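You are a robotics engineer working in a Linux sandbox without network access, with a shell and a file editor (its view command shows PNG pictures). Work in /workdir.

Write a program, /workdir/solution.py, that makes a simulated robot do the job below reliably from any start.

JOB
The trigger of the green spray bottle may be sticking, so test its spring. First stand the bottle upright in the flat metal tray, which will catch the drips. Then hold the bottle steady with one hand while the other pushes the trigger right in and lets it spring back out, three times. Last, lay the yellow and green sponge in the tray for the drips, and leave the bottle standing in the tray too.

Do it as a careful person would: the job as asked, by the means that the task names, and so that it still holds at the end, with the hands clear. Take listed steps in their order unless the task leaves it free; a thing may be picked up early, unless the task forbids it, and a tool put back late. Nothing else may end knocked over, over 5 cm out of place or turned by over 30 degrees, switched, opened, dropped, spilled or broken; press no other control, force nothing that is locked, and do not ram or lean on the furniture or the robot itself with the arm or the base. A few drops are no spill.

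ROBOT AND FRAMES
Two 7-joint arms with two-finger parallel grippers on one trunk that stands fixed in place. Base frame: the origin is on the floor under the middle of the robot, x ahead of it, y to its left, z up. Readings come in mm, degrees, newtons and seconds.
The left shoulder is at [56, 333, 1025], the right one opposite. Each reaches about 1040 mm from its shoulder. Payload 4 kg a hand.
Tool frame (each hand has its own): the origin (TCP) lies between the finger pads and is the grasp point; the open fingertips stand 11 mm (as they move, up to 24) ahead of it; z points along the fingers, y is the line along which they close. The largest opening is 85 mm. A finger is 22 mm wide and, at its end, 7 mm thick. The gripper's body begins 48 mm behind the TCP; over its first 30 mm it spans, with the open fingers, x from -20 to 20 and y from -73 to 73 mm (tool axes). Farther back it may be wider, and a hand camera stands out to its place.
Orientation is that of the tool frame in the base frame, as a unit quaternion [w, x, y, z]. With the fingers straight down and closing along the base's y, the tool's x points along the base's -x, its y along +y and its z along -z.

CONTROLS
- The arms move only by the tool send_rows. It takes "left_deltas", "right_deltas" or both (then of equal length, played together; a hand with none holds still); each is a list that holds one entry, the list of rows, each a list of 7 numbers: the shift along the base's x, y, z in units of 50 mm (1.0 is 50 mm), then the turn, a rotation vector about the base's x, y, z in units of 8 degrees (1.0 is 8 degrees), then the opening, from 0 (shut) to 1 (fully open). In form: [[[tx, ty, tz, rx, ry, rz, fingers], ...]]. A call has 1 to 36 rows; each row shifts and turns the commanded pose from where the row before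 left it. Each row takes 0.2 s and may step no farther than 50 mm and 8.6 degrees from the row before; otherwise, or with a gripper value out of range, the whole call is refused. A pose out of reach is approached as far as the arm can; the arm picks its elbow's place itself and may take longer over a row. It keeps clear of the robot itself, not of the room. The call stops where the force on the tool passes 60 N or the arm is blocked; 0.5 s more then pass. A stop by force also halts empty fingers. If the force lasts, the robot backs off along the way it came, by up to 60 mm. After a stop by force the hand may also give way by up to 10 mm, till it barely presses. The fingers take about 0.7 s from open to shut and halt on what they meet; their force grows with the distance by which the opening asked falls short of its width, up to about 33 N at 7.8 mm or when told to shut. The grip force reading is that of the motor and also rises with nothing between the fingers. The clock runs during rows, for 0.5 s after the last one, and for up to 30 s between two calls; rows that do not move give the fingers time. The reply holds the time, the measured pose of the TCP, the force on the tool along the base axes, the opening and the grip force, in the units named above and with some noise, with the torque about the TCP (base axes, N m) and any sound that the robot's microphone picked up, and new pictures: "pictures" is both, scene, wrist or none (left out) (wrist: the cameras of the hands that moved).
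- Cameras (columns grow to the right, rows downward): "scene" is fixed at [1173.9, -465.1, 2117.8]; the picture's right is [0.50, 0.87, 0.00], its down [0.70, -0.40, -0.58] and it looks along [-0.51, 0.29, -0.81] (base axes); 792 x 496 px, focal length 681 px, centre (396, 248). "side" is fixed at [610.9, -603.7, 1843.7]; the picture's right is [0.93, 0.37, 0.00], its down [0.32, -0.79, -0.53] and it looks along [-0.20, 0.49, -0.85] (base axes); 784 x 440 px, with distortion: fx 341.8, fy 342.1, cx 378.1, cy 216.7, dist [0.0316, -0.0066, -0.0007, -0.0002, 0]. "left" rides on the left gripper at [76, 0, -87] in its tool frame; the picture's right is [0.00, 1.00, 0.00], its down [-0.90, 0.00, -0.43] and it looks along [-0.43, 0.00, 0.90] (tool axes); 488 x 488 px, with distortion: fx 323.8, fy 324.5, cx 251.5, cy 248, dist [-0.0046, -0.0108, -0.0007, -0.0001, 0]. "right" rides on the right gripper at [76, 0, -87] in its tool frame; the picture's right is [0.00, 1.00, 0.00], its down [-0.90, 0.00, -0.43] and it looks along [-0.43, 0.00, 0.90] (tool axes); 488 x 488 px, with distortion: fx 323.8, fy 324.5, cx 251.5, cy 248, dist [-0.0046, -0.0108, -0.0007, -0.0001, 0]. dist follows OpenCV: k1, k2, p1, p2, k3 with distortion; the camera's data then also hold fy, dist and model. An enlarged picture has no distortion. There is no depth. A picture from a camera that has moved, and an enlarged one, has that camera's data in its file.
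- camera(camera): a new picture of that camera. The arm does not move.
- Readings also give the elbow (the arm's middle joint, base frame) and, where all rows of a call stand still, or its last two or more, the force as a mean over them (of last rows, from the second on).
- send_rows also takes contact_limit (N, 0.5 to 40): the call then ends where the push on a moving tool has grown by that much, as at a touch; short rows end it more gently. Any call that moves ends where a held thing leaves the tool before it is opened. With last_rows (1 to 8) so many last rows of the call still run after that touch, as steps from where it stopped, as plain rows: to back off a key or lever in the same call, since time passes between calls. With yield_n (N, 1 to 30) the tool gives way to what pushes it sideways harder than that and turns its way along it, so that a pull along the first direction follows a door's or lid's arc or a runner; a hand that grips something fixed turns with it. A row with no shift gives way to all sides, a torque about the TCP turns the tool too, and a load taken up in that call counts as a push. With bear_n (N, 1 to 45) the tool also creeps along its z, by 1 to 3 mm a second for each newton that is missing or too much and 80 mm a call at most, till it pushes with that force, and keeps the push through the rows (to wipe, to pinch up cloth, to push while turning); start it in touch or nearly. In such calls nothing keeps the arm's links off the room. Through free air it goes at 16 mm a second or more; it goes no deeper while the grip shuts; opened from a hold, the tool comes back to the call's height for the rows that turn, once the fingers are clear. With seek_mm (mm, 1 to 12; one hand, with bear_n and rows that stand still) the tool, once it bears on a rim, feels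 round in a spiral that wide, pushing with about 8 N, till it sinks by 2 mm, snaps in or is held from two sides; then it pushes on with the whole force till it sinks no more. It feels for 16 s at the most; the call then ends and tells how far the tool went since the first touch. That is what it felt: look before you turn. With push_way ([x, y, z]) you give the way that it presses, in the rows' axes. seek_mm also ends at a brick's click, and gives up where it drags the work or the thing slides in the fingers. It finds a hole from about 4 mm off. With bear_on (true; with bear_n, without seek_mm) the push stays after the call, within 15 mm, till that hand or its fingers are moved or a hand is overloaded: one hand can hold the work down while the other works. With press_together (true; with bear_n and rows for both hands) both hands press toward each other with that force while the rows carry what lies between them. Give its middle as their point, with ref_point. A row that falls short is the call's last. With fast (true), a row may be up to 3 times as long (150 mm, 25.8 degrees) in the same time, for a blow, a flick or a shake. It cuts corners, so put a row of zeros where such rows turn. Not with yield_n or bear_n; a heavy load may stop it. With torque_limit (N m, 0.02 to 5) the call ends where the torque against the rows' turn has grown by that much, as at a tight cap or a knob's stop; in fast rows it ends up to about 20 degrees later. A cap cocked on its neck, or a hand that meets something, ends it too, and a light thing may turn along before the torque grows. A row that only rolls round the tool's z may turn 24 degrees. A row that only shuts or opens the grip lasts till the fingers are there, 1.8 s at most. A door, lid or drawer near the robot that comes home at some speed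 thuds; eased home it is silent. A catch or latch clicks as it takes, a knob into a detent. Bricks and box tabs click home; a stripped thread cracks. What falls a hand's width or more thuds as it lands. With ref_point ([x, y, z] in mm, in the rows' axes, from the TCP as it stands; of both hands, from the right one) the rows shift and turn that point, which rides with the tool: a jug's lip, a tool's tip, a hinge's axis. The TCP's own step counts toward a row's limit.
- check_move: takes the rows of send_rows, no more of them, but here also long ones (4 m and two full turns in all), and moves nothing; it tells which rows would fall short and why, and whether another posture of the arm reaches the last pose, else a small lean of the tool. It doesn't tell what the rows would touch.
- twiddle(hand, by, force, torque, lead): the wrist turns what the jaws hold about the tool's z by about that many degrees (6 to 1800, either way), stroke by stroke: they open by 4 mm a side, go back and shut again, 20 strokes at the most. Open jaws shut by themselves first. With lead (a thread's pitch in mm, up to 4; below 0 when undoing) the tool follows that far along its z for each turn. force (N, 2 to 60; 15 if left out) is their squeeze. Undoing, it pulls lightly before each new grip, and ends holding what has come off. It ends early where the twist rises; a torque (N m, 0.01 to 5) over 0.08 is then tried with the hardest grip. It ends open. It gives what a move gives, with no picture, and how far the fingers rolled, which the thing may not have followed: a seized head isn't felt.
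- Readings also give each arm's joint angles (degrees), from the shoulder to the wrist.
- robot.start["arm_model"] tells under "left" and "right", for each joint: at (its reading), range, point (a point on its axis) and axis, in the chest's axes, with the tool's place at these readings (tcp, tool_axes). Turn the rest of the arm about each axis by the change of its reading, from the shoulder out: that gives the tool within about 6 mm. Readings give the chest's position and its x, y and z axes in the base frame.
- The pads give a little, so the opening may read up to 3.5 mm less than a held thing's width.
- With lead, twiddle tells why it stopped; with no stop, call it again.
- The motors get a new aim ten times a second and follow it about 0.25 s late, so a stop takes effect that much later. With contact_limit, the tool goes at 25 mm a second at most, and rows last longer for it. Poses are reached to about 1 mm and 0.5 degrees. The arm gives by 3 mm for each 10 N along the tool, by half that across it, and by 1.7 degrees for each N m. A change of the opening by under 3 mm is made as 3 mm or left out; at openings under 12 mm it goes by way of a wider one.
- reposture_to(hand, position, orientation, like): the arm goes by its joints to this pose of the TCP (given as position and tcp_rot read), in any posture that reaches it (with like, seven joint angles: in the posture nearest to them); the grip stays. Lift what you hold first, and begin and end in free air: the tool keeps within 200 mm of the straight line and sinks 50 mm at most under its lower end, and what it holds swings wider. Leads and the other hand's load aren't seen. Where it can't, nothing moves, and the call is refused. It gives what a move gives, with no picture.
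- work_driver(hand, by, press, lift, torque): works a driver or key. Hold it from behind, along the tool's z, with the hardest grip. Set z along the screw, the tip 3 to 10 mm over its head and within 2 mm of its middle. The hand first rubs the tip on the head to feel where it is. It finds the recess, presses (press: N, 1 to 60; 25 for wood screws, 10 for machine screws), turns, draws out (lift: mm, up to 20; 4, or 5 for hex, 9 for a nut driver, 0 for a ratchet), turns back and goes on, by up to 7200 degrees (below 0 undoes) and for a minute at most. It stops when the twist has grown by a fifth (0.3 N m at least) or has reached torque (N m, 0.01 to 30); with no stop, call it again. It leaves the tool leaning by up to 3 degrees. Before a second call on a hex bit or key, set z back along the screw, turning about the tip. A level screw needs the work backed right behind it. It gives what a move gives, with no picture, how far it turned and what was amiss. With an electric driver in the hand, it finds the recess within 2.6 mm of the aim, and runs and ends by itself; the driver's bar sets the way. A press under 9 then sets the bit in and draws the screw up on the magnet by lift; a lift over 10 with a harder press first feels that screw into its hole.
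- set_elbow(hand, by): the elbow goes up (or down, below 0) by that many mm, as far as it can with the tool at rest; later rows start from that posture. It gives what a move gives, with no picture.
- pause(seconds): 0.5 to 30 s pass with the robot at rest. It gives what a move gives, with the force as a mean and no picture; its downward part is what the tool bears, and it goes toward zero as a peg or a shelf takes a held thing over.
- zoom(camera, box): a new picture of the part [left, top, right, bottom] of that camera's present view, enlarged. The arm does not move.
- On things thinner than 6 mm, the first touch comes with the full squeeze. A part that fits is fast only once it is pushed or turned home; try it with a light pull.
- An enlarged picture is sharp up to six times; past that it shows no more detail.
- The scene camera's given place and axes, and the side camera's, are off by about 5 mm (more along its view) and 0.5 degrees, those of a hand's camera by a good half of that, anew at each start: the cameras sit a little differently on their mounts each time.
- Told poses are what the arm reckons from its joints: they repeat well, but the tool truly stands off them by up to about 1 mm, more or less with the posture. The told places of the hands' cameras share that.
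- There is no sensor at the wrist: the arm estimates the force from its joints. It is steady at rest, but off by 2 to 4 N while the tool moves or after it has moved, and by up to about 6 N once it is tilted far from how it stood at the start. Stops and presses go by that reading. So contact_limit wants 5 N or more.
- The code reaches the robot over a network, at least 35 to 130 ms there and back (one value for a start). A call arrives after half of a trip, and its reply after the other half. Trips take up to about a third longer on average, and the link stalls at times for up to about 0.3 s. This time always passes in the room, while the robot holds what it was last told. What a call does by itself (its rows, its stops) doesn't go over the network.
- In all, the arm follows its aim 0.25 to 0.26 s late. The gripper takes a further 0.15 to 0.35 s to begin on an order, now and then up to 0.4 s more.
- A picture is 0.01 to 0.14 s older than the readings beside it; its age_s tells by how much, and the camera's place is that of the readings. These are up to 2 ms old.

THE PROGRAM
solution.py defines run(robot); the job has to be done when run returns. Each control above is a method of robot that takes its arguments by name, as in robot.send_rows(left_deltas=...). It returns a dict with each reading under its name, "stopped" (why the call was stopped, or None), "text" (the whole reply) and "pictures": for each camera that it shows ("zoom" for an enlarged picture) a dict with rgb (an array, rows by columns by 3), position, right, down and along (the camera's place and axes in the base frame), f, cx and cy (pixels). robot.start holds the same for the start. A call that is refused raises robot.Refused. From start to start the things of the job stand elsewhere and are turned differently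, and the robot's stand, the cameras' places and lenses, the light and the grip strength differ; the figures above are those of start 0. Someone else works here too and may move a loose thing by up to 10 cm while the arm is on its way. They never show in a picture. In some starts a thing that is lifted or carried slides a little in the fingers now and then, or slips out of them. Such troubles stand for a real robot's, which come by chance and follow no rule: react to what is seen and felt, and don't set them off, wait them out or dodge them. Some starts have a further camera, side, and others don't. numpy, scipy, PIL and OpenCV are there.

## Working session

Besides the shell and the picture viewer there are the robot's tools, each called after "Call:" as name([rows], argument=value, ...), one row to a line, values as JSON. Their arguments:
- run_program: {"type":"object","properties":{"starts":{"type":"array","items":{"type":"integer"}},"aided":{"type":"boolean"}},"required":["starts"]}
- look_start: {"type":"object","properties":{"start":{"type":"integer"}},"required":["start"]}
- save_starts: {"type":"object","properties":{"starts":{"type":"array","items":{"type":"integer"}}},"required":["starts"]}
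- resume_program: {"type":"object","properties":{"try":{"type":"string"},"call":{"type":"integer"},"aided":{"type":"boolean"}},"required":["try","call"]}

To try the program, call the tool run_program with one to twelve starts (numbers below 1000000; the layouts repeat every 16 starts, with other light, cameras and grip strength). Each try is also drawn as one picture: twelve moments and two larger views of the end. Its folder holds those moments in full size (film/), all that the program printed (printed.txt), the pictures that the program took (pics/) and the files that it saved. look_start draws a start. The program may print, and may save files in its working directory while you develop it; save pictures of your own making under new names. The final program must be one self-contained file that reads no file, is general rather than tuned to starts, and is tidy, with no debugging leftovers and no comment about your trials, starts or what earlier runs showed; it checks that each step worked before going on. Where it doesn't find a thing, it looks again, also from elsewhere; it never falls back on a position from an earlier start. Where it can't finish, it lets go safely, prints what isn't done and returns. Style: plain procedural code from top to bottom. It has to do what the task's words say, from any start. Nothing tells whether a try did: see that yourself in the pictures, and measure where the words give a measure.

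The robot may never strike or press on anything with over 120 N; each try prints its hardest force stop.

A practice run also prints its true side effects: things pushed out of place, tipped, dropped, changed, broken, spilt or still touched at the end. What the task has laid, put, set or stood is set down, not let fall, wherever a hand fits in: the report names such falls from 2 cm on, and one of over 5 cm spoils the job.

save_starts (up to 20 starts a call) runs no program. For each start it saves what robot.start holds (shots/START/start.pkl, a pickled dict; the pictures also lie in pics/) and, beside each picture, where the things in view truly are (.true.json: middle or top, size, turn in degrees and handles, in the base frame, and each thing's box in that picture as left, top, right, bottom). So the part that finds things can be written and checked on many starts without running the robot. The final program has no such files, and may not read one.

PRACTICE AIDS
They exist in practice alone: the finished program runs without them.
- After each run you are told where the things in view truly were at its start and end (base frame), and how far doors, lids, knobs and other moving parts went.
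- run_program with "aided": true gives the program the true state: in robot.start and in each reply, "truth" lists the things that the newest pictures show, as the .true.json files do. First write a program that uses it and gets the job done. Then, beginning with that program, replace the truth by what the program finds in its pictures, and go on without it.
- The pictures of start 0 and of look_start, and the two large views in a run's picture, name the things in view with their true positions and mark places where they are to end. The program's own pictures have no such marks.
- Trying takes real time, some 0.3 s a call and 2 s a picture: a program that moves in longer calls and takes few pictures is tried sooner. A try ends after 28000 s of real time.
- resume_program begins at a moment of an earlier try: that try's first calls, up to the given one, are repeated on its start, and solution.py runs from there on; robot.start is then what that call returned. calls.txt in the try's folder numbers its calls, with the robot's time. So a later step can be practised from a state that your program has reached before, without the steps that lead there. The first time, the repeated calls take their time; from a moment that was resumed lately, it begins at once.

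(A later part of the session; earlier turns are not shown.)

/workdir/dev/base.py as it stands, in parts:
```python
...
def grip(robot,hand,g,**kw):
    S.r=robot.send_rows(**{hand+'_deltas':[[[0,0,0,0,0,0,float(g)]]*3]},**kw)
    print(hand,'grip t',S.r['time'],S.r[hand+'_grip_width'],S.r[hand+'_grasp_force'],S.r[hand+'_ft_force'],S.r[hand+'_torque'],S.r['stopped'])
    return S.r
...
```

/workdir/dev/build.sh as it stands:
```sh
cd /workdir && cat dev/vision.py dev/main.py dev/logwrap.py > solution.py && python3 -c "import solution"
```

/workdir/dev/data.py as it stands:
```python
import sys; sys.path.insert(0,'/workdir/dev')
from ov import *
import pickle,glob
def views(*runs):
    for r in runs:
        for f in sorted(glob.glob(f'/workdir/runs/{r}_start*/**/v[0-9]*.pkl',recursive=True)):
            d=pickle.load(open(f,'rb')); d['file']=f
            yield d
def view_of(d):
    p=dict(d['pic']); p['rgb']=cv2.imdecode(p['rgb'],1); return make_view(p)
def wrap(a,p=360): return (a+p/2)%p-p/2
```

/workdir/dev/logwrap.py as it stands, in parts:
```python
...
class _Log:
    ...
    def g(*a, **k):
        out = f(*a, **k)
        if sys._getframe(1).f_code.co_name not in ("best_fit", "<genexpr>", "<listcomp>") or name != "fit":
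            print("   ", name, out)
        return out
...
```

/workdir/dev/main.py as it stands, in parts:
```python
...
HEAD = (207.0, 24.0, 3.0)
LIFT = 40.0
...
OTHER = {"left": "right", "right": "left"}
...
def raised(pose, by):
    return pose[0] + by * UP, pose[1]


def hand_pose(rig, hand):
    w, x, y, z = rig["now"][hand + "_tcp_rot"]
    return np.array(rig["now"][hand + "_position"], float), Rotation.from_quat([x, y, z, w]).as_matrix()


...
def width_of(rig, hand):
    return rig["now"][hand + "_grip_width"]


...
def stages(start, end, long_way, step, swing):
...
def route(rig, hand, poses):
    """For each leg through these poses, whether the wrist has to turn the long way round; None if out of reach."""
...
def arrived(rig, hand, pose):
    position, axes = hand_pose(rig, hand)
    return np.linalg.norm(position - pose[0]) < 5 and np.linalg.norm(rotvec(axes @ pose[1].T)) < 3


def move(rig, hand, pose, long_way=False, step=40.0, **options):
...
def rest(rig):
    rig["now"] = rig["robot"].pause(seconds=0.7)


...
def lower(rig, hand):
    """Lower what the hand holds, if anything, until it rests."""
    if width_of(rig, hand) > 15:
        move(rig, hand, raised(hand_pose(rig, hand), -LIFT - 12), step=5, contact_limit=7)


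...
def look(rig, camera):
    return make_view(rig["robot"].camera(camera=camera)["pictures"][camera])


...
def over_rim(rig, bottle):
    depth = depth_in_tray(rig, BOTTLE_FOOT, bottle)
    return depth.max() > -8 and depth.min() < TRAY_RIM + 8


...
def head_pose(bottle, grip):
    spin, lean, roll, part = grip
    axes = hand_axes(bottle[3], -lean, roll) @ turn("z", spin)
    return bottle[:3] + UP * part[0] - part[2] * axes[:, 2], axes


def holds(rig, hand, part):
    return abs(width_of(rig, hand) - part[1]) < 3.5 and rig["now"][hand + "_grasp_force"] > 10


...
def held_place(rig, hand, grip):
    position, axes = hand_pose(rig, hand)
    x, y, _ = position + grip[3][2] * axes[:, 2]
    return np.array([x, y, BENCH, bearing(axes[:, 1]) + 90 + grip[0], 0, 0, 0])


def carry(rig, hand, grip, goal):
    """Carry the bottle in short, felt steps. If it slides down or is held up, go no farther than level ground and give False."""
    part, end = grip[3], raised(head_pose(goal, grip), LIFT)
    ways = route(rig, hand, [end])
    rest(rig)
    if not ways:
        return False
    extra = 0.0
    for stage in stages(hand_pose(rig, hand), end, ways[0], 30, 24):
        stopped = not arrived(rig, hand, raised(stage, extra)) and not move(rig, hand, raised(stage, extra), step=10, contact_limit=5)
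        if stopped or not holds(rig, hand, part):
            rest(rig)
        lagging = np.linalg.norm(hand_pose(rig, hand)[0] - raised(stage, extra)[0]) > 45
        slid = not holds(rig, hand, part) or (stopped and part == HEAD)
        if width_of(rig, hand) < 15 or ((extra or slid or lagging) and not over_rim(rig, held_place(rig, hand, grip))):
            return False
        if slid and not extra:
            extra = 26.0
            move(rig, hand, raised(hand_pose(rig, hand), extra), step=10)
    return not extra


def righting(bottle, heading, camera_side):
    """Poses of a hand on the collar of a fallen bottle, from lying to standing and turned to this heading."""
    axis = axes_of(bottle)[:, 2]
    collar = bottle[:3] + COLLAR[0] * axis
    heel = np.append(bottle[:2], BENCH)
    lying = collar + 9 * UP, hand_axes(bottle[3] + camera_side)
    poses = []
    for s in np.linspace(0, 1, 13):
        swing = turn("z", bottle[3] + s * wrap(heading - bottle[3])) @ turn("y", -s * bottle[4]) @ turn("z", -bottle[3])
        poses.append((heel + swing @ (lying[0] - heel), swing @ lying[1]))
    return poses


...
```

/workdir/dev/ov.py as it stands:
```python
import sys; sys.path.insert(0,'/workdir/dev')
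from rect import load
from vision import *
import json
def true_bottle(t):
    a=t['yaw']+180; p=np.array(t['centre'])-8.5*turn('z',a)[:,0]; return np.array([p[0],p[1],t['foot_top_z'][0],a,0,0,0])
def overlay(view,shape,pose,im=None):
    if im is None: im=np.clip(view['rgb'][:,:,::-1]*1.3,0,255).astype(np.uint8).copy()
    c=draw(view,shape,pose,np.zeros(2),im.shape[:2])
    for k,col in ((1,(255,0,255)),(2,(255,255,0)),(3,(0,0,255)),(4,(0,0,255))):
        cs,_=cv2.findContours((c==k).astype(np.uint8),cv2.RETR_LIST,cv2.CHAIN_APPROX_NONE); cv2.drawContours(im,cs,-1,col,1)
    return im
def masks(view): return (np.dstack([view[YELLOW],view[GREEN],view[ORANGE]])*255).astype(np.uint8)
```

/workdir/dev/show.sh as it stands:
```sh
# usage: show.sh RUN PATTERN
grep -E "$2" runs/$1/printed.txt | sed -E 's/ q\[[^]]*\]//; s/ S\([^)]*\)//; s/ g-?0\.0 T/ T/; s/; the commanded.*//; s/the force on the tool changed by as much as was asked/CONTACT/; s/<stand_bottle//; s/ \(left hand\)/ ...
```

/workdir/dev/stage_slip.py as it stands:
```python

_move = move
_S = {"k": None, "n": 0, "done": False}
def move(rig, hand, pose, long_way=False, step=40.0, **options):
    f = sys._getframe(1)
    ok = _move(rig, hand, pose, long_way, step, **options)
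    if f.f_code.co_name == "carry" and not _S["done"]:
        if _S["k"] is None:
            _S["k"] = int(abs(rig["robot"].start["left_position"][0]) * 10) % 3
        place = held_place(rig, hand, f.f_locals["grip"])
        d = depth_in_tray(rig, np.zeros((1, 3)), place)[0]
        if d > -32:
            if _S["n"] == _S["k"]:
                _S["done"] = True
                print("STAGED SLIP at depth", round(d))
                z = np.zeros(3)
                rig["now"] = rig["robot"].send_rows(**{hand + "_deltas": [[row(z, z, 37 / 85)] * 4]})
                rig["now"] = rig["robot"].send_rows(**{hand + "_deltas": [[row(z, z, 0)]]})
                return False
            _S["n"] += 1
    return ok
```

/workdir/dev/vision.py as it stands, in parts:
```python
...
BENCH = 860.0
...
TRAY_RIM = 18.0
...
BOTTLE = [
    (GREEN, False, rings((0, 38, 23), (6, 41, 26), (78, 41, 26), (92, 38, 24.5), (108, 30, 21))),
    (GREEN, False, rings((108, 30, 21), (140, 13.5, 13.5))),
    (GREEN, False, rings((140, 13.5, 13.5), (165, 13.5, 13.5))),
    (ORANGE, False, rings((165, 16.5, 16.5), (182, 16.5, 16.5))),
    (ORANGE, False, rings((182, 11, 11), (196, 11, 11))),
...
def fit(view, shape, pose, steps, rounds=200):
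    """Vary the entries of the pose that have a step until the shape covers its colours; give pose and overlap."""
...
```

```bash
cd /workdir && python3 dev/digest.py 016; for s in 33 34 35 36 37 38 39 40; do echo == $s; sh dev/show.sh 016_start$s "." | grep -A12 STAGED | grep -v "rest<\|check" | cut -c1-135; done
```

```text
016_start33 pk [20.0, 20.0, 20.0] F 30.7 ang [27, 1, 26, 3, 26, 1] grasps 3 1 #35slide40 | The job is done.
016_start34 pk [20.0, 20.0, 20.0] F 18.8 ang [38, 3, 37, 3, 30, 2] grasps 4 1 #25slide41 #53slide32 #56STOP: (left hand): the held thing left the too | The job is done.
016_start35 pk [20.0, 20.0, 20.0] F 19.6 ang [29, 0, 29, 4, 28, 3] grasps 3 1 #39slide36 | The job is done.
016_start36 pk [20.0, 20.0, 20.0] F 21.8 ang [30, 1, 27, 2, 25, 1] grasps 3 1 #37slide39 | The job is done.
016_start37 pk [20.0, 20.0, 20.0] F 20.8 ang [42, 3, 39, 3, 41, 4] grasps 3 1 #34slide40 | The job is done.
016_start38 pk [20.0, 20.0, 20.0] F 17.7 ang [37, 4, 30, 5, 29, 3] grasps 3 1 #30slide39 | The job is done.
016_start39 pk [20.0, 20.0, 20.0] F 16.6 ang [29, 3, 29, 1, 41, 3] grasps 3 1 #42slide36 | The job is done.
016_start40 pk [20.0, 20.0, 20.0] F 20.8 ang [32, 5, 32, 2, 36, 2] grasps 3 1 #41slide41 #44STOP: (left hand): the held thing left the too | The job is done.
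== 33
STAGED SLIP at depth -25
#35 t48.2 move<carry l [540, 199, 1088] w37.6 g0.0 F[0.4, 0.5, -1.2] B(540,211,860 0 t3) T(542,-21 -90) 
#36 t49.4 move<carry l [540, 200, 1088] w24.8 g39.3 F[0.7, 1.9, -1.1] B(540,208,859 0 t5) T(542,-21 -90) 
#38 t51.8 move<move<carry l [540, 200, 1113] w24.0 g39.5 F[0.5, 0.9, -8.0] B(540,202,885 0 t1) T(542,-21 -90) 
#39 t53.4 move<move<carry l [541, 172, 1114] w24.0 g39.8 F[0.6, 0.9, -7.5] B(540,173,886 0 t1) T(542,-21 -90) 
#41 t56.2 move<move<carry l [540, 145, 1113] w24.0 g39.2 F[-0.1, 1.0, -6.2] B(540,146,885 0 t1) T(542,-21 -90) 
#43 t59.1 move<move<carry l [540, 120, 1112] w24.0 g39.9 F[-0.9, 0.9, -5.7] B(540,120,884 0 t1) T(542,-21 -90) 
#45 t62.3 move<move<lower l [540, 119, 1092] w24.0 g39.9 F[0.5, 0.1, -5.5] B(540,120,864 0 t1) T(542,-21 -90) stopped in row 7: CONTACT
#46 t63.8 set_jaws<let_go l [541, 119, 1092] w85.2 g0.1 F[0.1, -0.5, -0.8] B(540,122,864 0 t0) T(542,-21 -90) 
== 34
STAGED SLIP at depth 33
#53 t66.3 move<carry l [611, 152, 1087] w37.1 g0.0 F[1.6, 0.2, -2.9] B(613,148,864 11 t0) T(630,-6 -90) 
#54 t67.5 move<carry l [611, 152, 1087] w24.1 g37.6 F[0.5, -1.5, -2.4] B(612,151,864 5 t0) T(630,-6 -90) 
#56 t70.1 move<move<carry l [611, 152, 1114] w0.0 g28.4 F[0.1, -0.8, -0.5] B(612,150,864 6 t0) T(630,-6 -90) stopped in row 3: the held
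#57 t71.7 move<move<carry l [608, 125, 1113] w0.0 g28.3 F[0.7, 0.2, -3.2] B(612,150,864 6 t0) T(630,-6 -90) 
#59 t74.9 set_jaws<let_go l [608, 126, 1112] w84.7 g0.0 F[0.2, -1.1, -2.9] B(612,150,864 6 t0) T(630,-6 -90) 
#60 t76.2 move<move<let_go l [606, 128, 1164] w84.7 g0.1 F[0.3, 0.7, -2.1] B(612,150,864 6 t0) T(630,-6 -90) left hand out of reach, ap
#62 t77.3 move<move<travel l [602, 187, 1163] w84.7 g0.0 F[-1.6, -1.9, -1.8] B(612,150,864 6 t0) T(630,-6 -90) 
#63 camera left refit_bottle B(612,150,864 6 t0) T(630,-6 -90)
    fit (array([610.1, 148.9, 864. ,   6.2,   0. ,   0. ,   0. ]), 0.845294734638839)
#64 camera right locate_tray B(612,150,864 6 t0) T(630,-6 -90)
== 35
STAGED SLIP at depth 30
#39 t59.7 move<carry l [540, 146, 1087] w37.5 g0.5 F[-1.5, -1.6, -0.3] B(542,136,864 0 t2) T(548,-20 -90) 
#40 t60.9 move<carry l [540, 145, 1087] w24.0 g43.8 F[-3.0, -1.9, -1.1] B(542,142,864 0 t2) T(548,-20 -90) 
#42 t63.3 move<move<carry l [540, 146, 1113] w24.0 g44.0 F[-0.9, -1.8, -5.2] B(542,144,891 0 t1) T(548,-19 -90) 
#43 t64.9 move<move<carry l [540, 118, 1112] w24.0 g43.7 F[-2.0, -2.3, -6.3] B(542,118,890 0 t1) T(548,-19 -90) 
#45 t68.4 move<move<lower l [540, 118, 1086] w24.0 g44.3 F[-0.8, -0.8, -6.3] B(542,118,864 0 t0) T(548,-19 -90) stopped in row 8: CONTA
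#46 t70.0 set_jaws<let_go l [540, 118, 1086] w85.2 g0.2 F[-0.6, -1.9, -0.8] B(542,117,864 0 t0) T(548,-19 -90) 
#47 t71.3 move<move<let_go l [540, 118, 1166] w85.2 g0.0 F[-0.9, 0.5, -0.3] B(542,117,864 0 t0) T(548,-19 -90) 
#49 t72.3 move<move<travel l [540, 178, 1167] w85.2 g0.0 F[-0.3, 0.3, 0.1] B(542,117,864 0 t0) T(548,-19 -90) 
#50 camera left refit_bottle B(542,117,864 0 t0) T(548,-19 -90)
    fit (array([541.8, 117. , 864. ,   0.5,   0. ,   0. ,   0. ]), 0.8981446368791419)
== 36
STAGED SLIP at depth -27
#37 t50.9 move<carry l [540, 304, 1087] w37.4 g0.1 F[0.5, 1.2, 0.6] B(536,303,860 0 t2) T(532,80 -90) 
#38 t52.0 move<carry l [539, 304, 1087] w24.1 g26.0 F[-0.1, 0.8, 0.2] B(540,303,860 0 t0) T(532,80 -90) 
#40 t54.4 move<move<carry l [539, 305, 1113] w24.1 g25.5 F[1.3, 0.4, -5.9] B(540,304,886 0 t0) T(532,80 -90) 
#41 t56.0 move<move<carry l [540, 277, 1113] w24.1 g25.7 F[1.3, 0.2, -3.8] B(540,275,885 0 t1) T(532,80 -90) 
#43 t58.9 move<move<carry l [540, 249, 1113] w24.1 g26.1 F[-0.7, 1.8, -5.2] B(540,248,886 0 t1) T(532,80 -90) 
#45 t61.9 move<move<carry l [540, 222, 1113] w24.1 g25.6 F[0.1, 2.1, -4.9] B(540,220,885 0 t1) T(532,80 -90) 
#47 t65.1 move<move<lower l [540, 223, 1092] w24.1 g25.2 F[0.9, -0.1, -2.9] B(540,221,864 0 t1) T(532,80 -90) stopped in row 7: CONTACT
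#48 t66.8 set_jaws<let_go l [540, 223, 1092] w85.0 g0.0 F[2.8, 0.2, 0.6] B(538,219,864 0 t0) T(532,80 -90) 
== 37
STAGED SLIP at depth -26
#34 t49.4 move<carry l [558, 200, 1087] w37.7 g0.5 F[-0.3, 0.7, 1.6] B(560,212,860 0 t2) T(591,-20 -90) 
#35 t50.6 move<carry l [558, 201, 1087] w24.7 g24.8 F[-0.3, 0.9, 1.6] B(560,208,859 0 t4) T(591,-20 -90) 
#37 t53.1 move<move<carry l [558, 201, 1113] w23.9 g24.9 F[0.2, 0.3, -4.8] B(560,202,885 0 t1) T(591,-20 -90) 
#38 t54.9 move<move<carry l [558, 173, 1113] w23.9 g24.8 F[0.5, 0.7, -5.1] B(558,174,886 0 t1) T(591,-20 -90) 
#40 t57.9 move<move<carry l [558, 146, 1114] w23.9 g24.6 F[0.3, 1.3, -4.6] B(558,147,886 0 t1) T(591,-20 -90) 
#42 t61.0 move<move<carry l [557, 119, 1113] w23.9 g24.7 F[-0.4, 0.9, -3.9] B(558,121,885 0 t1) T(591,-20 -90) 
#44 t64.4 move<move<lower l [557, 120, 1091] w23.9 g25.0 F[-0.2, 0.0, -3.3] B(558,122,864 0 t1) T(591,-20 -90) stopped in row 7: CONTAC
#45 t66.0 set_jaws<let_go l [557, 119, 1092] w85.3 g0.1 F[0.3, 0.2, 0.7] B(558,123,864 0 t0) T(591,-20 -90) 
== 38
STAGED SLIP at depth -25
#30 t41.5 move<carry l [565, 298, 1087] w37.7 g0.7 F[-0.2, 2.0, 1.3] B(566,308,860 0 t2) T(599,80 -90) 
#31 t42.7 move<carry l [565, 298, 1087] w24.9 g26.7 F[1.0, 1.5, 0.5] B(566,305,860 0 t4) T(599,80 -90) 
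#33 t45.2 move<move<carry l [565, 298, 1114] w24.1 g26.9 F[0.1, -0.8, -5.3] B(564,299,880 0 t1) T(599,80 -90) 
#34 t47.1 move<move<carry l [564, 274, 1113] w24.9 g0.0 F[0.9, 1.2, 1.0] B(564,276,878 0 t0) T(599,80 -90) stopped in row 3: CONTACT
#36 t50.2 move<move<carry l [565, 243, 1113] w24.1 g26.4 F[-0.5, 2.7, 1.7] B(564,245,877 0 t1) T(599,80 -90) 
#38 t53.9 move<move<carry l [565, 216, 1114] w24.1 g27.3 F[1.7, 1.2, 0.0] B(564,217,878 0 t1) T(599,80 -90) 
#40 t56.9 move<move<lower l [565, 216, 1099] w24.1 g27.1 F[1.3, 0.0, 0.3] B(564,217,864 0 t1) T(599,80 -90) stopped in row 6: CONTACT
#41 t59.3 set_jaws<let_go l [564, 216, 1097] w85.3 g0.0 F[0.6, 1.4, 1.4] B(562,218,864 0 t0) T(599,80 -90) 
== 39
STAGED SLIP at depth 28
#42 t65.0 move<carry l [539, 195, 1087] w37.7 g0.4 F[-0.9, 1.0, 1.5] B(534,185,864 -180 t2) T(537,30 -90) 
#43 t66.3 move<carry l [540, 194, 1087] w24.0 g41.0 F[-2.1, -0.8, 0.0] B(534,192,864 -180 t2) T(537,30 -90) 
#45 t68.9 move<move<carry l [539, 195, 1113] w24.0 g41.4 F[-0.5, 0.6, -5.6] B(534,194,890 -180 t1) T(537,31 -90) 
#46 t70.7 move<move<carry l [540, 167, 1113] w24.0 g40.8 F[-0.6, 1.2, -3.5] B(534,166,890 -180 t1) T(537,31 -90) 
#48 t74.2 move<move<lower l [540, 167, 1087] w24.0 g40.8 F[-1.0, 0.8, -4.0] B(534,166,864 -180 t1) T(537,31 -90) stopped in row 8: CONT
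#49 t75.9 set_jaws<let_go l [541, 168, 1086] w85.2 g0.0 F[0.5, 1.1, 0.9] B(534,164,864 -180 t0) T(537,31 -90) 
#50 t77.3 move<move<let_go l [541, 168, 1167] w85.2 g0.0 F[-1.1, 1.1, -0.4] B(534,164,864 -180 t0) T(537,31 -90) 
#52 t78.6 move<move<travel l [540, 228, 1166] w85.2 g0.0 F[-1.7, 0.9, -0.3] B(534,164,864 -180 t0) T(537,31 -90) 
#53 camera left refit_bottle B(534,164,864 -180 t0) T(537,31 -90)
    fit (array([538. , 164.3, 864. , 180. ,   0. ,   0. ,   0. ]), 0.8223084043789559)
== 40
STAGED SLIP at depth -25
#41 t61.9 move<carry l [539, 302, 1088] w37.5 g0.1 F[-1.4, 0.5, 1.1] B(541,301,860 -3 t0) T(544,80 -90) 
#42 t63.3 move<carry l [539, 302, 1088] w23.9 g28.7 F[-1.8, 0.5, 1.1] B(540,302,860 0 t0) T(544,80 -90) 
#44 t65.8 move<move<carry l [539, 302, 1113] w0.0 g23.1 F[-0.7, -0.2, 0.3] B(538,303,860 0 t0) T(544,80 -90) stopped in row 3: the held
#45 t67.4 move<move<carry l [540, 276, 1112] w0.0 g23.4 F[-0.6, 0.6, -0.2] B(538,303,860 0 t0) T(544,80 -90) 
#47 t70.4 set_jaws<let_go l [540, 277, 1113] w85.1 g0.0 F[-0.7, 0.6, -0.1] B(538,303,860 0 t0) T(544,80 -90) 
#48 t71.8 move<move<let_go l [539, 276, 1193] w85.1 g0.1 F[-0.7, 1.0, -1.0] B(538,303,860 0 t0) T(544,80 -90) 
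#50 t72.8 move<move<travel l [540, 338, 1193] w85.1 g0.0 F[0.5, 0.8, -0.1] B(538,303,860 0 t0) T(544,80 -90) 
#51 camera left refit_bottle B(538,303,860 0 t0) T(544,80 -90)
    fit (array([539.1, 303.9, 860. ,  -0.2,   0. ,   0. ,   0. ]), 0.864404702069389)
#52 camera right locate_tray B(538,303,860 0 t0) T(544,80 -90)
```

```bash
cd /workdir && cat > dev/t8.py <<'E'
from data import *
for d in views(*sys.argv[1:]):
    if d['chain'][0] in('stand_bottle','see_tray') and d['camera']=='right' and d['chain'][1]!='locate_tray':
        v=view_of(d); tb=true_bottle(d['truth']['small spray bottle']); g=tb.copy(); g[2]=880
        p,s=fit(v,BOTTLE,g,[0,0,8,0,0,0,0])
        print(d['file'].split('runs/')[1],np.round(tb[:4]).astype(int).tolist(),round(p[2]-tb[2],1),round(s,2))
E
python3 dev/t8.py 015 016 | awk '{print $1,$3,$4,$5,$6,$7}' | column -c 200
```

```text
bash: column: command not found
```

```bash
cd /workdir && python3 dev/t8.py 015 016 | awk '{printf "%s%s %s %s | ", $4,$5,$6,$7} END {print ""}'
```

```text
899,1] -0.6 0.67 | 899,1] 0.9 0.65 | 900,270] 2.7 0.79 | 900,1] -5.7 0.61 | 899,2] -3.6 0.65 | 898,274] -2.0 0.8 | 899,179] -0.3 0.56 | 899,179] 2.5 0.62 | 899,269] -0.6 0.59 | 899,2] -5.1 0.71 | 898,360] -5.2 0.65 | 899,270] -5.8 0.77 | 895,2] -4.5 0.66 | 896,2] -4.8 0.65 | 895,276] -3.4 0.78 | 899,2] 4.6 0.71 | 900,1] 1.5 0.62 | 900,271] 3.8 0.78 | 899,0] -1.5 0.65 | 900,0] -0.1 0.6 | 893,272] -0.9 0.74 | 899,0] -5.9 0.59 | 898,360] -3.6 0.64 | 899,270] -4.0 0.63 | 899,1] -1.1 0.66 | 900,1] -1.9 0.7 | 899,268] -1.2 0.82 | 900,180] -10.8 0.67 | 899,180] -8.1 0.73 | 898,270] -12.2 0.8 | 899,359] -0.5 0.77 | 899,360] -4.8 0.64 | 899,270] -2.6 0.8 | 900,180] 4.6 0.8 | 899,180] 4.8 0.79 | 899,270] 4.2 0.83 | 900,1] 0.1 0.63 | 901,270] 0.8 0.77 | 899,359] -3.4 0.68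 | 899,359] -4.7 0.66 | 896,266] -4.2 0.79 | 900,1] -5.5 0.65 | 900,270] -3.7 0.82 | 899,360] -0.6 0.71 | 895,273] -1.9 0.82 | 901,0] -6.2 0.69 | 901,270] -5.5 0.81 | 899,360] -5.0 0.66 | 900,270] -5.6 0.83 | 900,180] -8.0 0.76 | 899,271] -8.5 0.83 | 900,0] -3.4 0.67 | 898,0] -3.5 0.65 | 899,270] -2.9 0.82 | 
```

```bash
cd /workdir && python3 - <<'E'
s=open('dev/main.py').read()
a=s.index('def carry(rig'); b=s.index('def righting(')
s=s[:a]+'''def sag(rig, hand, grip):
    """How far the held bottle has to rise to pass the tray's rim, as the other hand's camera sees it."""
    guess = held_place(rig, hand, grip) + [0, 0, TRAY_RIM, 0, 0, 0, 0]
    pose, score = fit(look(rig, OTHER[hand]), BOTTLE, guess, [0, 0, 8, 0, 0, 0, 0])
    return np.clip(BENCH + LIFT - 6 - (pose if score > 0.45 else guess)[2], 0, 30)


def carry(rig, hand, grip, goal):
    """Carry the bottle in short, felt steps. If it slides down or is held up, go no farther than level ground and give False."""
    part, end = grip[3], raised(head_pose(goal, grip), LIFT)
    ways = route(rig, hand, [end])
    if not ways:
        return False
    rest(rig)
    slid, extra = False, 0.0
    for stage in stages(hand_pose(rig, hand), end, ways[0], 30, 24):
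        stage = raised(stage, extra)
        stopped = not arrived(rig, hand, stage) and not move(rig, hand, stage, step=10, contact_limit=5)
        if stopped or not holds(rig, hand, part):
            rest(rig)
        slid = slid or not holds(rig, hand, part) or (stopped and part == HEAD)
        held_up = np.linalg.norm(hand_pose(rig, hand)[0] - stage[0]) > 45
        if (slid or held_up) and not over_rim(rig, held_place(rig, hand, grip)):
            return False
        if slid and width_of(rig, hand) > 15:
            lift = min(sag(rig, hand, grip), 45 - extra)
            move(rig, hand, raised(hand_pose(rig, hand), lift), step=10)
            extra += lift
        if width_of(rig, hand) < 15:
            return False
    return not slid


'''+s[b:]
assert s.count('-LIFT - 12')==1
s=s.replace('-LIFT - 12','-LIFT - 30')
open('dev/main.py','w').write(s)
s=open('dev/stage_slip.py').read()
s=s.replace('''_S["k"] = int(abs(rig["robot"].start["left_position"][0]) * 10) % 3''','''_S["k"] = 0''').replace('if d > -32:','if d > -16:').replace('37 / 85)] * 4','35.5 / 85)] * 5')
open('dev/stage_slip.py','w').write(s)
E
cat dev/vision.py dev/main.py dev/logwrap.py dev/stage_slip.py > solution.py && python3 -c "import solution"
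```

```text
(no output)
```

Call:
run_program(starts=[41,42,43,44,45,46,47], aided=true)

```text
start 41: the program ran to its end; ended at 110 s after 229 calls; force stops 0; side effects: sprayer tipped; scoop was pushed out of place; picture: runs/017_start41/film.png
truly, at the start (base frame, mm): small spray bottle middle [557.0, 391.0, 972.0], turned 173.0 degrees; drying tray middle [595.0, -14.0, 869.0], turned -94.0 degrees; small spray bottle trigger middle [588.0, 387.0, 1040.0], turned to -0.0 degrees (shut 0.0, open 20.0); sponge middle [714.0, -443.0, 876.0]
truly, at the end (base frame, mm): small spray bottle middle [732.0, 313.0, 885.0], turned -98.0 degrees; drying tray middle [595.0, -14.0, 869.0], turned -94.0 degrees; small spray bottle trigger middle [803.0, 333.0, 885.0], turned to -0.0 degrees (shut 0.0, open 20.0); sponge middle [714.0, -443.0, 876.0]
truly, parts that move: small spray bottle trigger turns from 0 (shut) to 20 (open) degrees: -0 at the start, -0 to -0 on the way, -0 at the end

start 42: the program ran to its end; ended at 202 s after 186 calls; force stops 0; side effects: none; picture: runs/017_start42/film.png
truly, at the start (base frame, mm): small spray bottle middle [514.0, 314.0, 972.0], turned 169.0 degrees; drying tray middle [530.0, -5.0, 869.0], turned -90.0 degrees; small spray bottle trigger middle [545.0, 309.0, 1040.0], turned to -0.0 degrees (shut 0.0, open 20.0); sponge middle [574.0, -502.0, 876.0]; flour scoop middle [700.0, 285.0, 881.0], turned -86.0 degrees
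truly, at the end (base frame, mm): small spray bottle middle [541.0, 72.0, 976.0], turned 89.0 degrees; drying tray middle [530.0, -5.0, 869.0], turned -90.0 degrees; small spray bottle trigger middle [540.0, 41.0, 1044.0], turned to -0.0 degrees (shut 0.0, open 20.0); sponge middle [540.0, -76.0, 880.0]
truly, parts that move: small spray bottle trigger turns from 0 (shut) to 20 (open) degrees: -0 at the start, -0 to 20 on the way, -0 at the end; bench burner knob turns from 0 (shut) to 160 (open) degrees: 0 at the start, 0 to 0 on the way, 0 at the end; bench burner spark button slides from 0 (shut) to 6 (open) mm: -0 at the start, -0 to -0 on the way, -0 at the end; dial turns from 0 (shut) to 355 (open) degrees: 0 at the start, 0 to 0 on the way, 0 at the end

start 43: the program ran to its end; ended at 205 s after 194 calls; force stops 0; side effects: none; picture: runs/017_start43/film.png
truly, at the start (base frame, mm): small spray bottle middle [557.0, 457.0, 972.0], turned 156.0 degrees; drying tray middle [530.0, -61.0, 869.0], turned -90.0 degrees; small spray bottle trigger middle [585.0, 445.0, 1040.0], turned to -0.0 degrees (shut 0.0, open 20.0); sponge middle [495.0, -555.0, 876.0]; wooden spoon middle [695.0, -111.0, 868.0], turned 88.0 degrees; bench burner knob middle [782.0, -272.0, 923.0], turned to 0.0 degrees (shut 0.0, open 160.0)
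truly, at the end (base frame, mm): small spray bottle middle [541.0, 8.0, 976.0], turned 89.0 degrees; drying tray middle [530.0, -61.0, 869.0], turned -90.0 degrees; small spray bottle trigger middle [540.0, -22.0, 1044.0], turned to -0.0 degrees (shut 0.0, open 20.0); sponge middle [542.0, -141.0, 880.0]
truly, parts that move: small spray bottle trigger turns from 0 (shut) to 20 (open) degrees: -0 at the start, -0 to 20 on the way, -0 at the end; bench burner knob turns from 0 (shut) to 160 (open) degrees: 0 at the start, 0 to 0 on the way, 0 at the end; kitchen scale tare button slides from 0 (shut) to 2 (open) mm: -0 at the start, -0 to -0 on the way, -0 at the end; bench burner spark button slides from 0 (shut) to 6 (open) mm: -0 at the start, -0 to -0 on the way, -0 at the end; dial turns from 0 (shut) to 355 (open) degrees: 0 at the start, 0 to 0 on the way, 0 at the end

start 44: the program ran to its end; ended at 200 s after 193 calls; force stops 0; side effects: none; picture: runs/017_start44/film.png
truly, at the start (base frame, mm): small spray bottle middle [599.0, 364.0, 972.0], turned 132.0 degrees; drying tray middle [591.0, 30.0, 869.0], turned -90.0 degrees; small spray bottle trigger middle [619.0, 341.0, 1040.0], turned to -0.0 degrees (shut 0.0, open 20.0); sponge middle [649.0, -520.0, 876.0]
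truly, at the end (base frame, mm): small spray bottle middle [560.0, 107.0, 976.0], turned 89.0 degrees; drying tray middle [591.0, 30.0, 869.0], turned -90.0 degrees; small spray bottle trigger middle [559.0, 76.0, 1044.0], turned to -0.0 degrees (shut 0.0, open 20.0); sponge middle [561.0, -46.0, 880.0]
truly, parts that move: small spray bottle trigger turns from 0 (shut) to 20 (open) degrees: -0 at the start, -0 to 20 on the way, -0 at the end; bench burner knob turns from 0 (shut) to 160 (open) degrees: 0 at the start, 0 to 0 on the way, 0 at the end; bench burner spark button slides from 0 (shut) to 6 (open) mm: -0 at the start, -0 to -0 on the way, -0 at the end; dial turns from 0 (shut) to 355 (open) degrees: 0 at the start, 0 to 0 on the way, 0 at the end

start 45: the program ran to its end; ended at 201 s after 194 calls; force stops 0; side effects: none; picture: runs/017_start45/film.png
truly, at the start (base frame, mm): small spray bottle middle [643.0, 424.0, 972.0], turned -170.0 degrees; drying tray middle [584.0, 56.0, 869.0], turned -88.0 degrees; small spray bottle trigger middle [674.0, 430.0, 1040.0], turned to -0.0 degrees (shut 0.0, open 20.0); sponge middle [800.0, -346.0, 876.0]
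truly, at the end (base frame, mm): small spray bottle middle [552.0, 136.0, 976.0], turned 90.0 degrees; drying tray middle [584.0, 56.0, 869.0], turned -88.0 degrees; small spray bottle trigger middle [552.0, 105.0, 1044.0], turned to -0.0 degrees (shut 0.0, open 20.0); sponge middle [552.0, -16.0, 880.0]
truly, parts that move: small spray bottle trigger turns from 0 (shut) to 20 (open) degrees: -0 at the start, -0 to 20 on the way, -0 at the end; kitchen scale tare button slides from 0 (shut) to 2 (open) mm: -0 at the start, -0 to -0 on the way, -0 at the end; bench burner knob turns from 0 (shut) to 160 (open) degrees: 0 at the start, 0 to 0 on the way, 0 at the end; bench burner spark button slides from 0 (shut) to 6 (open) mm: -0 at the start, -0 to -0 on the way, -0 at the end; dial turns from 0 (shut) to 355 (open) degrees: 0 at the start, 0 to 0 on the way, 0 at the end

start 46: the program ran to its end; ended at 224 s after 196 calls; force stops 0; side effects: none; picture: runs/017_start46/film.png
truly, at the start (base frame, mm): small spray bottle middle [523.0, 440.0, 972.0], turned 2.0 degrees; drying tray middle [592.0, 30.0, 869.0], turned -90.0 degrees; small spray bottle trigger middle [492.0, 439.0, 1040.0], turned to -0.0 degrees (shut 0.0, open 20.0); sponge middle [717.0, -392.0, 876.0]; wooden spoon middle [757.0, -20.0, 868.0], turned 88.0 degrees
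truly, at the end (base frame, mm): small spray bottle middle [560.0, 111.0, 976.0], turned 91.0 degrees; drying tray middle [592.0, 30.0, 869.0], turned -90.0 degrees; small spray bottle trigger middle [561.0, 80.0, 1044.0], turned to -0.0 degrees (shut 0.0, open 20.0); sponge middle [553.0, -42.0, 880.0]
truly, parts that move: small spray bottle trigger turns from 0 (shut) to 20 (open) degrees: -0 at the start, -0 to 20 on the way, -0 at the end; kitchen scale tare button slides from 0 (shut) to 2 (open) mm: -0 at the start, -0 to -0 on the way, -0 at the end; bench burner knob turns from 0 (shut) to 160 (open) degrees: 0 at the start, 0 to 0 on the way, 0 at the end; bench burner spark button slides from 0 (shut) to 6 (open) mm: -0 at the start, -0 to -0 on the way, -0 at the end; dial turns from 0 (shut) to 355 (open) degrees: 0 at the start, 0 to 0 on the way, 0 at the end

start 47: the program ran to its end; ended at 201 s after 189 calls; force stops 0; side effects: none; picture: runs/017_start47/film.png
truly, at the start (base frame, mm): small spray bottle middle [542.0, 398.0, 972.0], turned 149.0 degrees; drying tray middle [486.0, 80.0, 869.0], turned -90.0 degrees; small spray bottle trigger middle [568.0, 382.0, 1040.0], turned to -0.0 degrees (shut 0.0, open 20.0); sponge middle [545.0, -379.0, 876.0]; flour scoop middle [656.0, 370.0, 881.0], turned -86.0 degrees; wooden spoon middle [651.0, 30.0, 868.0], turned 88.0 degrees; bench burner knob middle [782.0, -172.0, 923.0], turned to 0.0 degrees (shut 0.0, open 160.0); oat tub middle [796.0, 430.0, 945.0], turned -90.0 degrees; bench burner spark button middle [784.0, -280.0, 923.0], slid to -0.0 (shut 0.0, open 6.0)
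truly, at the end (base frame, mm): small spray bottle middle [520.0, 155.0, 976.0], turned 88.0 degrees; drying tray middle [486.0, 80.0, 869.0], turned -90.0 degrees; small spray bottle trigger middle [519.0, 125.0, 1044.0], turned to -0.0 degrees (shut 0.0, open 20.0); sponge middle [509.0, 4.0, 880.0]
truly, parts that move: small spray bottle trigger turns from 0 (shut) to 20 (open) degrees: -0 at the start, -0 to 20 on the way, -0 at the end; bench burner knob turns from 0 (shut) to 160 (open) degrees: 0 at the start, 0 to 0 on the way, 0 at the end; bench burner spark button slides from 0 (shut) to 6 (open) mm: -0 at the start, -0 to -0 on the way, -0 at the end; kitchen scale tare button slides from 0 (shut) to 2 (open) mm: -0 at the start, -0 to -0 on the way, -0 at the end; dial turns from 0 (shut) to 355 (open) degrees: 0 at the start, 0 to 0 on the way, 0 at the end
```

```bash
cd /workdir && python3 dev/digest.py 017; for s in 41 42 43 44 45 46 47; do echo == $s; sh dev/show.sh 017_start$s "." | grep -A18 STAGED | grep -v "rest<\|check\|camera\|fit" | cut -c1-125; done
```

```text
017_start41 pk [] F 0 ang [] grasps 1 0 #27slide58 #27tilt60 | Not done: standing the bottle in the tray, the test of its trigger and laying the sponge.
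017_start42 pk [20.0, 20.0, 20.0] F 13.2 ang [29, 2, 28, 3, 29, 2] grasps 3 1 #32slide23 | The job is done.
017_start43 pk [20.0, 20.0, 20.0] F 22.3 ang [27, 1, 39, 1, 28, 3] grasps 3 1 #40slide21 | The job is done.
017_start44 pk [20.0, 20.0, 20.0] F 22.5 ang [36, 0, 25, 1, 25, 1] grasps 3 1 #36slide21 | The job is done.
017_start45 pk [20.0, 20.0, 20.0] F 17.6 ang [35, 3, 37, 3, 30, 3] grasps 3 1 #35slide22 REFUSED reposture_to ['swing_to', 'perch', 'search'] it found no way there; nothing moved | The job is done.
017_start46 pk [20.0, 20.0, 20.0] F 24.4 ang [27, 2, 43, 1, 27, 3] grasps 3 1 #38slide24 | The job is done.
017_start47 pk [20.0, 20.0, 20.0] F 23.9 ang [25, 1, 26, 0, 26, 1] grasps 3 1 #35slide21 | The job is done.
== 41
== 42
STAGED SLIP at depth 1
#32 t46.5 move<carry l [539, 190, 1088] w35.7 g0.1 F[1.3, -0.5, -0.4] B(540,192,877 1 t2) T(530,-5 -90) 
#33 t47.6 move<carry l [539, 190, 1088] w24.1 g37.8 F[1.6, -0.6, -0.5] B(540,190,878 0 t0) T(530,-5 -90) 
#36 t50.0 move<move<carry l [540, 190, 1106] w24.1 g38.1 F[0.3, 0.0, -7.0] B(540,190,896 0 t0) T(530,-5 -90) 
#37 t51.6 move<move<carry l [540, 162, 1105] w24.1 g37.9 F[-0.3, -1.6, -4.0] B(540,162,895 0 t0) T(530,-5 -90) 
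#40 t53.8 move<move<carry l [540, 163, 1106] w24.1 g37.6 F[-0.4, -1.1, -3.5] B(540,162,896 0 t0) T(530,-5 -90) 
#41 t55.5 move<move<carry l [540, 135, 1106] w24.1 g38.0 F[1.1, 0.1, -3.6] B(540,134,896 0 t0) T(530,-5 -90) 
#43 t59.2 move<move<lower l [540, 134, 1074] w24.1 g37.7 F[1.1, -1.3, -5.6] B(540,134,864 0 t0) T(530,-5 -90) stopped in row 
#44 t60.7 set_jaws<let_go l [540, 134, 1074] w85.0 g0.1 F[0.9, -1.5, -0.1] B(540,133,864 0 t0) T(530,-5 -90) 
#45 t62.3 move<move<let_go l [540, 135, 1153] w84.7 g0.1 F[0.8, -1.0, 1.1] B(540,133,864 0 t0) T(530,-5 -90) 
#47 t63.3 move<move<travel l [540, 195, 1154] w85.0 g0.1 F[1.1, -2.3, 0.3] B(540,133,864 0 t0) T(530,-5 -90) 
== 43
STAGED SLIP at depth 2
#40 t57.1 move<carry l [540, 128, 1087] w35.5 g0.1 F[-1.2, -3.1, -0.2] B(543,129,878 1 t0) T(530,-61 -90) 
#41 t58.3 move<carry l [540, 128, 1087] w24.2 g33.8 F[-0.2, -3.4, 0.4] B(543,129,878 1 t0) T(530,-61 -90) 
#44 t60.8 move<move<carry l [540, 128, 1108] w24.2 g33.8 F[-0.1, -3.3, -4.4] B(543,129,899 1 t0) T(530,-61 -90) 
#45 t62.4 move<move<carry l [540, 101, 1108] w24.2 g33.2 F[-1.6, 0.3, -4.8] B(542,101,899 0 t0) T(530,-61 -90) 
#48 t64.5 move<move<carry l [540, 101, 1109] w24.2 g33.8 F[-0.9, -2.4, -5.7] B(542,102,901 0 t0) T(530,-61 -90) 
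#49 t66.1 move<move<carry l [541, 74, 1109] w24.2 g34.0 F[0.7, -1.0, -5.9] B(544,74,899 1 t0) T(530,-61 -90) 
#51 t69.8 move<move<lower l [540, 75, 1073] w24.2 g33.7 F[0.7, -2.1, -4.5] B(543,74,864 1 t0) T(530,-61 -90) stopped in row 1
#52 t71.4 set_jaws<let_go l [540, 74, 1073] w85.0 g0.0 F[-0.8, -0.6, 0.9] B(542,74,864 1 t0) T(530,-61 -90) 
#53 t72.7 move<move<let_go l [541, 74, 1152] w85.0 g0.1 F[0.5, -2.5, 0.2] B(542,74,864 1 t0) T(530,-61 -90) 
#55 t73.7 move<move<travel l [541, 135, 1152] w85.0 g0.1 F[-0.1, -1.8, 1.1] B(542,74,864 1 t0) T(530,-61 -90) 
== 44
STAGED SLIP at depth 1
#36 t47.5 move<carry l [559, 225, 1087] w35.2 g0.0 F[0.0, -1.3, 0.6] B(558,222,878 0 t0) T(591,30 -90) 
#37 t48.6 move<carry l [560, 225, 1087] w24.0 g41.9 F[0.2, -1.7, 0.7] B(558,224,878 0 t1) T(591,30 -90) 
#40 t50.9 move<move<carry l [560, 225, 1104] w24.0 g42.0 F[-0.5, -0.1, -5.4] B(558,224,895 0 t1) T(591,30 -90) 
#41 t52.5 move<move<carry l [560, 198, 1104] w24.0 g41.6 F[0.4, 0.0, -5.1] B(558,196,895 0 t1) T(591,30 -90) 
#44 t54.5 move<move<carry l [560, 198, 1104] w24.0 g41.7 F[0.2, 0.0, -5.2] B(558,196,895 0 t1) T(591,30 -90) 
#45 t56.2 move<move<carry l [560, 170, 1104] w24.0 g41.7 F[-0.9, 0.0, -4.1] B(558,168,894 0 t1) T(591,30 -90) 
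#47 t59.7 move<move<lower l [560, 170, 1073] w24.0 g41.8 F[-0.3, -0.7, -1.6] B(558,169,864 0 t1) T(591,30 -90) stopped in row
#48 t61.4 set_jaws<let_go l [560, 170, 1074] w84.8 g0.0 F[-0.2, -0.6, 1.4] B(556,168,864 0 t0) T(591,30 -90) 
#49 t62.8 move<move<let_go l [560, 170, 1153] w84.8 g0.1 F[0.0, -0.5, -0.2] B(556,168,864 0 t0) T(591,30 -90) 
#51 t63.8 move<move<travel l [560, 230, 1153] w84.8 g0.1 F[-0.7, -1.7, 0.9] B(556,168,864 0 t0) T(591,30 -90) 
== 45
STAGED SLIP at depth 0
#35 t50.4 move<carry l [546, 254, 1087] w35.7 g0.4 F[-0.2, -0.3, 0.7] B(543,259,878 2 t0) T(584,56 -88) 
#36 t51.6 move<carry l [546, 254, 1087] w23.9 g24.7 F[2.6, 0.7, 0.2] B(543,255,878 2 t1) T(584,56 -88) 
#39 t53.8 move<move<carry l [547, 254, 1104] w23.9 g24.7 F[2.4, -0.5, -3.0] B(543,254,895 2 t1) T(584,56 -88) 
#40 t55.5 move<move<carry l [547, 226, 1106] w23.9 g24.3 F[1.8, -0.8, -5.4] B(544,226,897 2 t1) T(584,56 -88) 
#43 t57.6 move<move<carry l [547, 226, 1106] w23.9 g25.4 F[1.9, -0.2, -3.8] B(543,226,897 2 t1) T(584,56 -88) 
#44 t59.2 move<move<carry l [548, 198, 1104] w23.9 g24.6 F[2.5, 0.2, -3.8] B(544,198,896 2 t1) T(584,56 -88) 
#46 t62.8 move<move<lower l [548, 199, 1073] w23.9 g24.6 F[0.2, -0.6, -2.4] B(545,199,864 2 t1) T(584,56 -88) stopped in row 
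#47 t64.3 set_jaws<let_go l [548, 199, 1072] w84.7 g0.1 F[1.8, -1.2, -0.8] B(544,200,864 2 t0) T(584,56 -88) 
#48 t65.9 move<move<let_go l [547, 198, 1153] w84.7 g0.0 F[0.9, -0.4, 0.3] B(544,200,864 2 t0) T(584,56 -88) 
#50 t66.9 move<move<travel l [545, 258, 1152] w84.7 g0.0 F[0.3, -1.3, 2.0] B(544,200,864 2 t0) T(584,56 -88) 
== 46
STAGED SLIP at depth 3
#38 t52.9 move<carry l [563, 232, 1088] w35.5 g0.4 F[0.5, 1.9, 0.5] B(564,236,877 -180 t1) T(592,30 -90) 
#39 t54.3 move<carry l [563, 232, 1088] w24.0 g35.1 F[0.9, 2.0, 0.4] B(564,233,878 -180 t0) T(592,30 -90) 
#42 t56.4 move<move<carry l [563, 233, 1091] w24.0 g35.1 F[1.6, 0.2, -6.3] B(564,233,881 -180 t0) T(592,30 -90) 
#43 t58.1 move<move<carry l [563, 205, 1097] w24.0 g35.3 F[0.1, 0.1, -4.3] B(564,205,887 -180 t0) T(592,30 -90) 
#46 t60.2 move<move<carry l [563, 205, 1096] w24.0 g34.6 F[0.0, 0.0, -4.9] B(564,206,886 -180 t1) T(592,30 -90) 
#47 t61.9 move<move<carry l [563, 178, 1094] w24.0 g34.5 F[0.3, -0.1, -5.1] B(564,178,884 -180 t0) T(592,30 -90) 
#49 t65.1 move<move<lower l [562, 179, 1074] w24.0 g34.4 F[0.7, -0.7, -4.6] B(564,179,864 -180 t0) T(592,30 -90) stopped in r
#50 t66.6 set_jaws<let_go l [563, 179, 1074] w85.2 g0.0 F[-0.1, -0.7, -1.0] B(564,179,864 -180 t0) T(592,30 -90) 
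#51 t68.0 move<move<let_go l [562, 179, 1153] w85.2 g0.1 F[1.4, 0.9, 0.5] B(564,179,864 -180 t0) T(592,30 -90) 
#53 t69.0 move<move<travel l [561, 238, 1154] w85.2 g0.2 F[0.8, 0.5, 0.4] B(564,179,864 -180 t0) T(592,30 -90) 
== 47
STAGED SLIP at depth 0
#35 t48.1 move<carry l [520, 276, 1087] w35.6 g0.1 F[0.1, -0.1, -1.6] B(519,282,878 -1 t0) T(486,80 -90) 
#36 t49.2 move<carry l [520, 275, 1087] w24.1 g35.0 F[1.8, 0.8, -0.5] B(518,277,878 0 t1) T(486,80 -90) 
#39 t51.5 move<move<carry l [520, 275, 1102] w24.1 g34.7 F[0.5, 0.7, -7.8] B(516,277,893 0 t1) T(486,80 -90) 
#40 t53.2 move<move<carry l [520, 247, 1102] w24.1 g34.6 F[1.4, 0.9, -6.0] B(518,250,893 0 t1) T(486,80 -90) 
#43 t55.3 move<move<carry l [520, 247, 1102] w24.1 g34.6 F[1.5, 1.0, -6.0] B(518,249,893 0 t1) T(486,80 -90) 
#44 t56.9 move<move<carry l [520, 220, 1102] w24.1 g35.5 F[0.0, 1.3, -6.5] B(516,221,893 0 t1) T(486,80 -90) 
#46 t60.3 move<move<lower l [521, 220, 1073] w24.1 g35.0 F[0.0, -1.2, -4.7] B(518,222,864 0 t1) T(486,80 -90) stopped in row 
#47 t61.9 set_jaws<let_go l [520, 220, 1073] w85.1 g0.0 F[0.0, -0.9, 0.6] B(517,222,864 1 t0) T(486,80 -90) 
#48 t63.4 move<move<let_go l [520, 220, 1153] w85.1 g0.0 F[0.9, -0.7, 0.0] B(517,222,864 1 t0) T(486,80 -90) 
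#50 t64.4 move<move<travel l [519, 281, 1152] w85.1 g0.1 F[0.1, -1.5, 0.9] B(517,222,864 1 t0) T(486,80 -90) 
```

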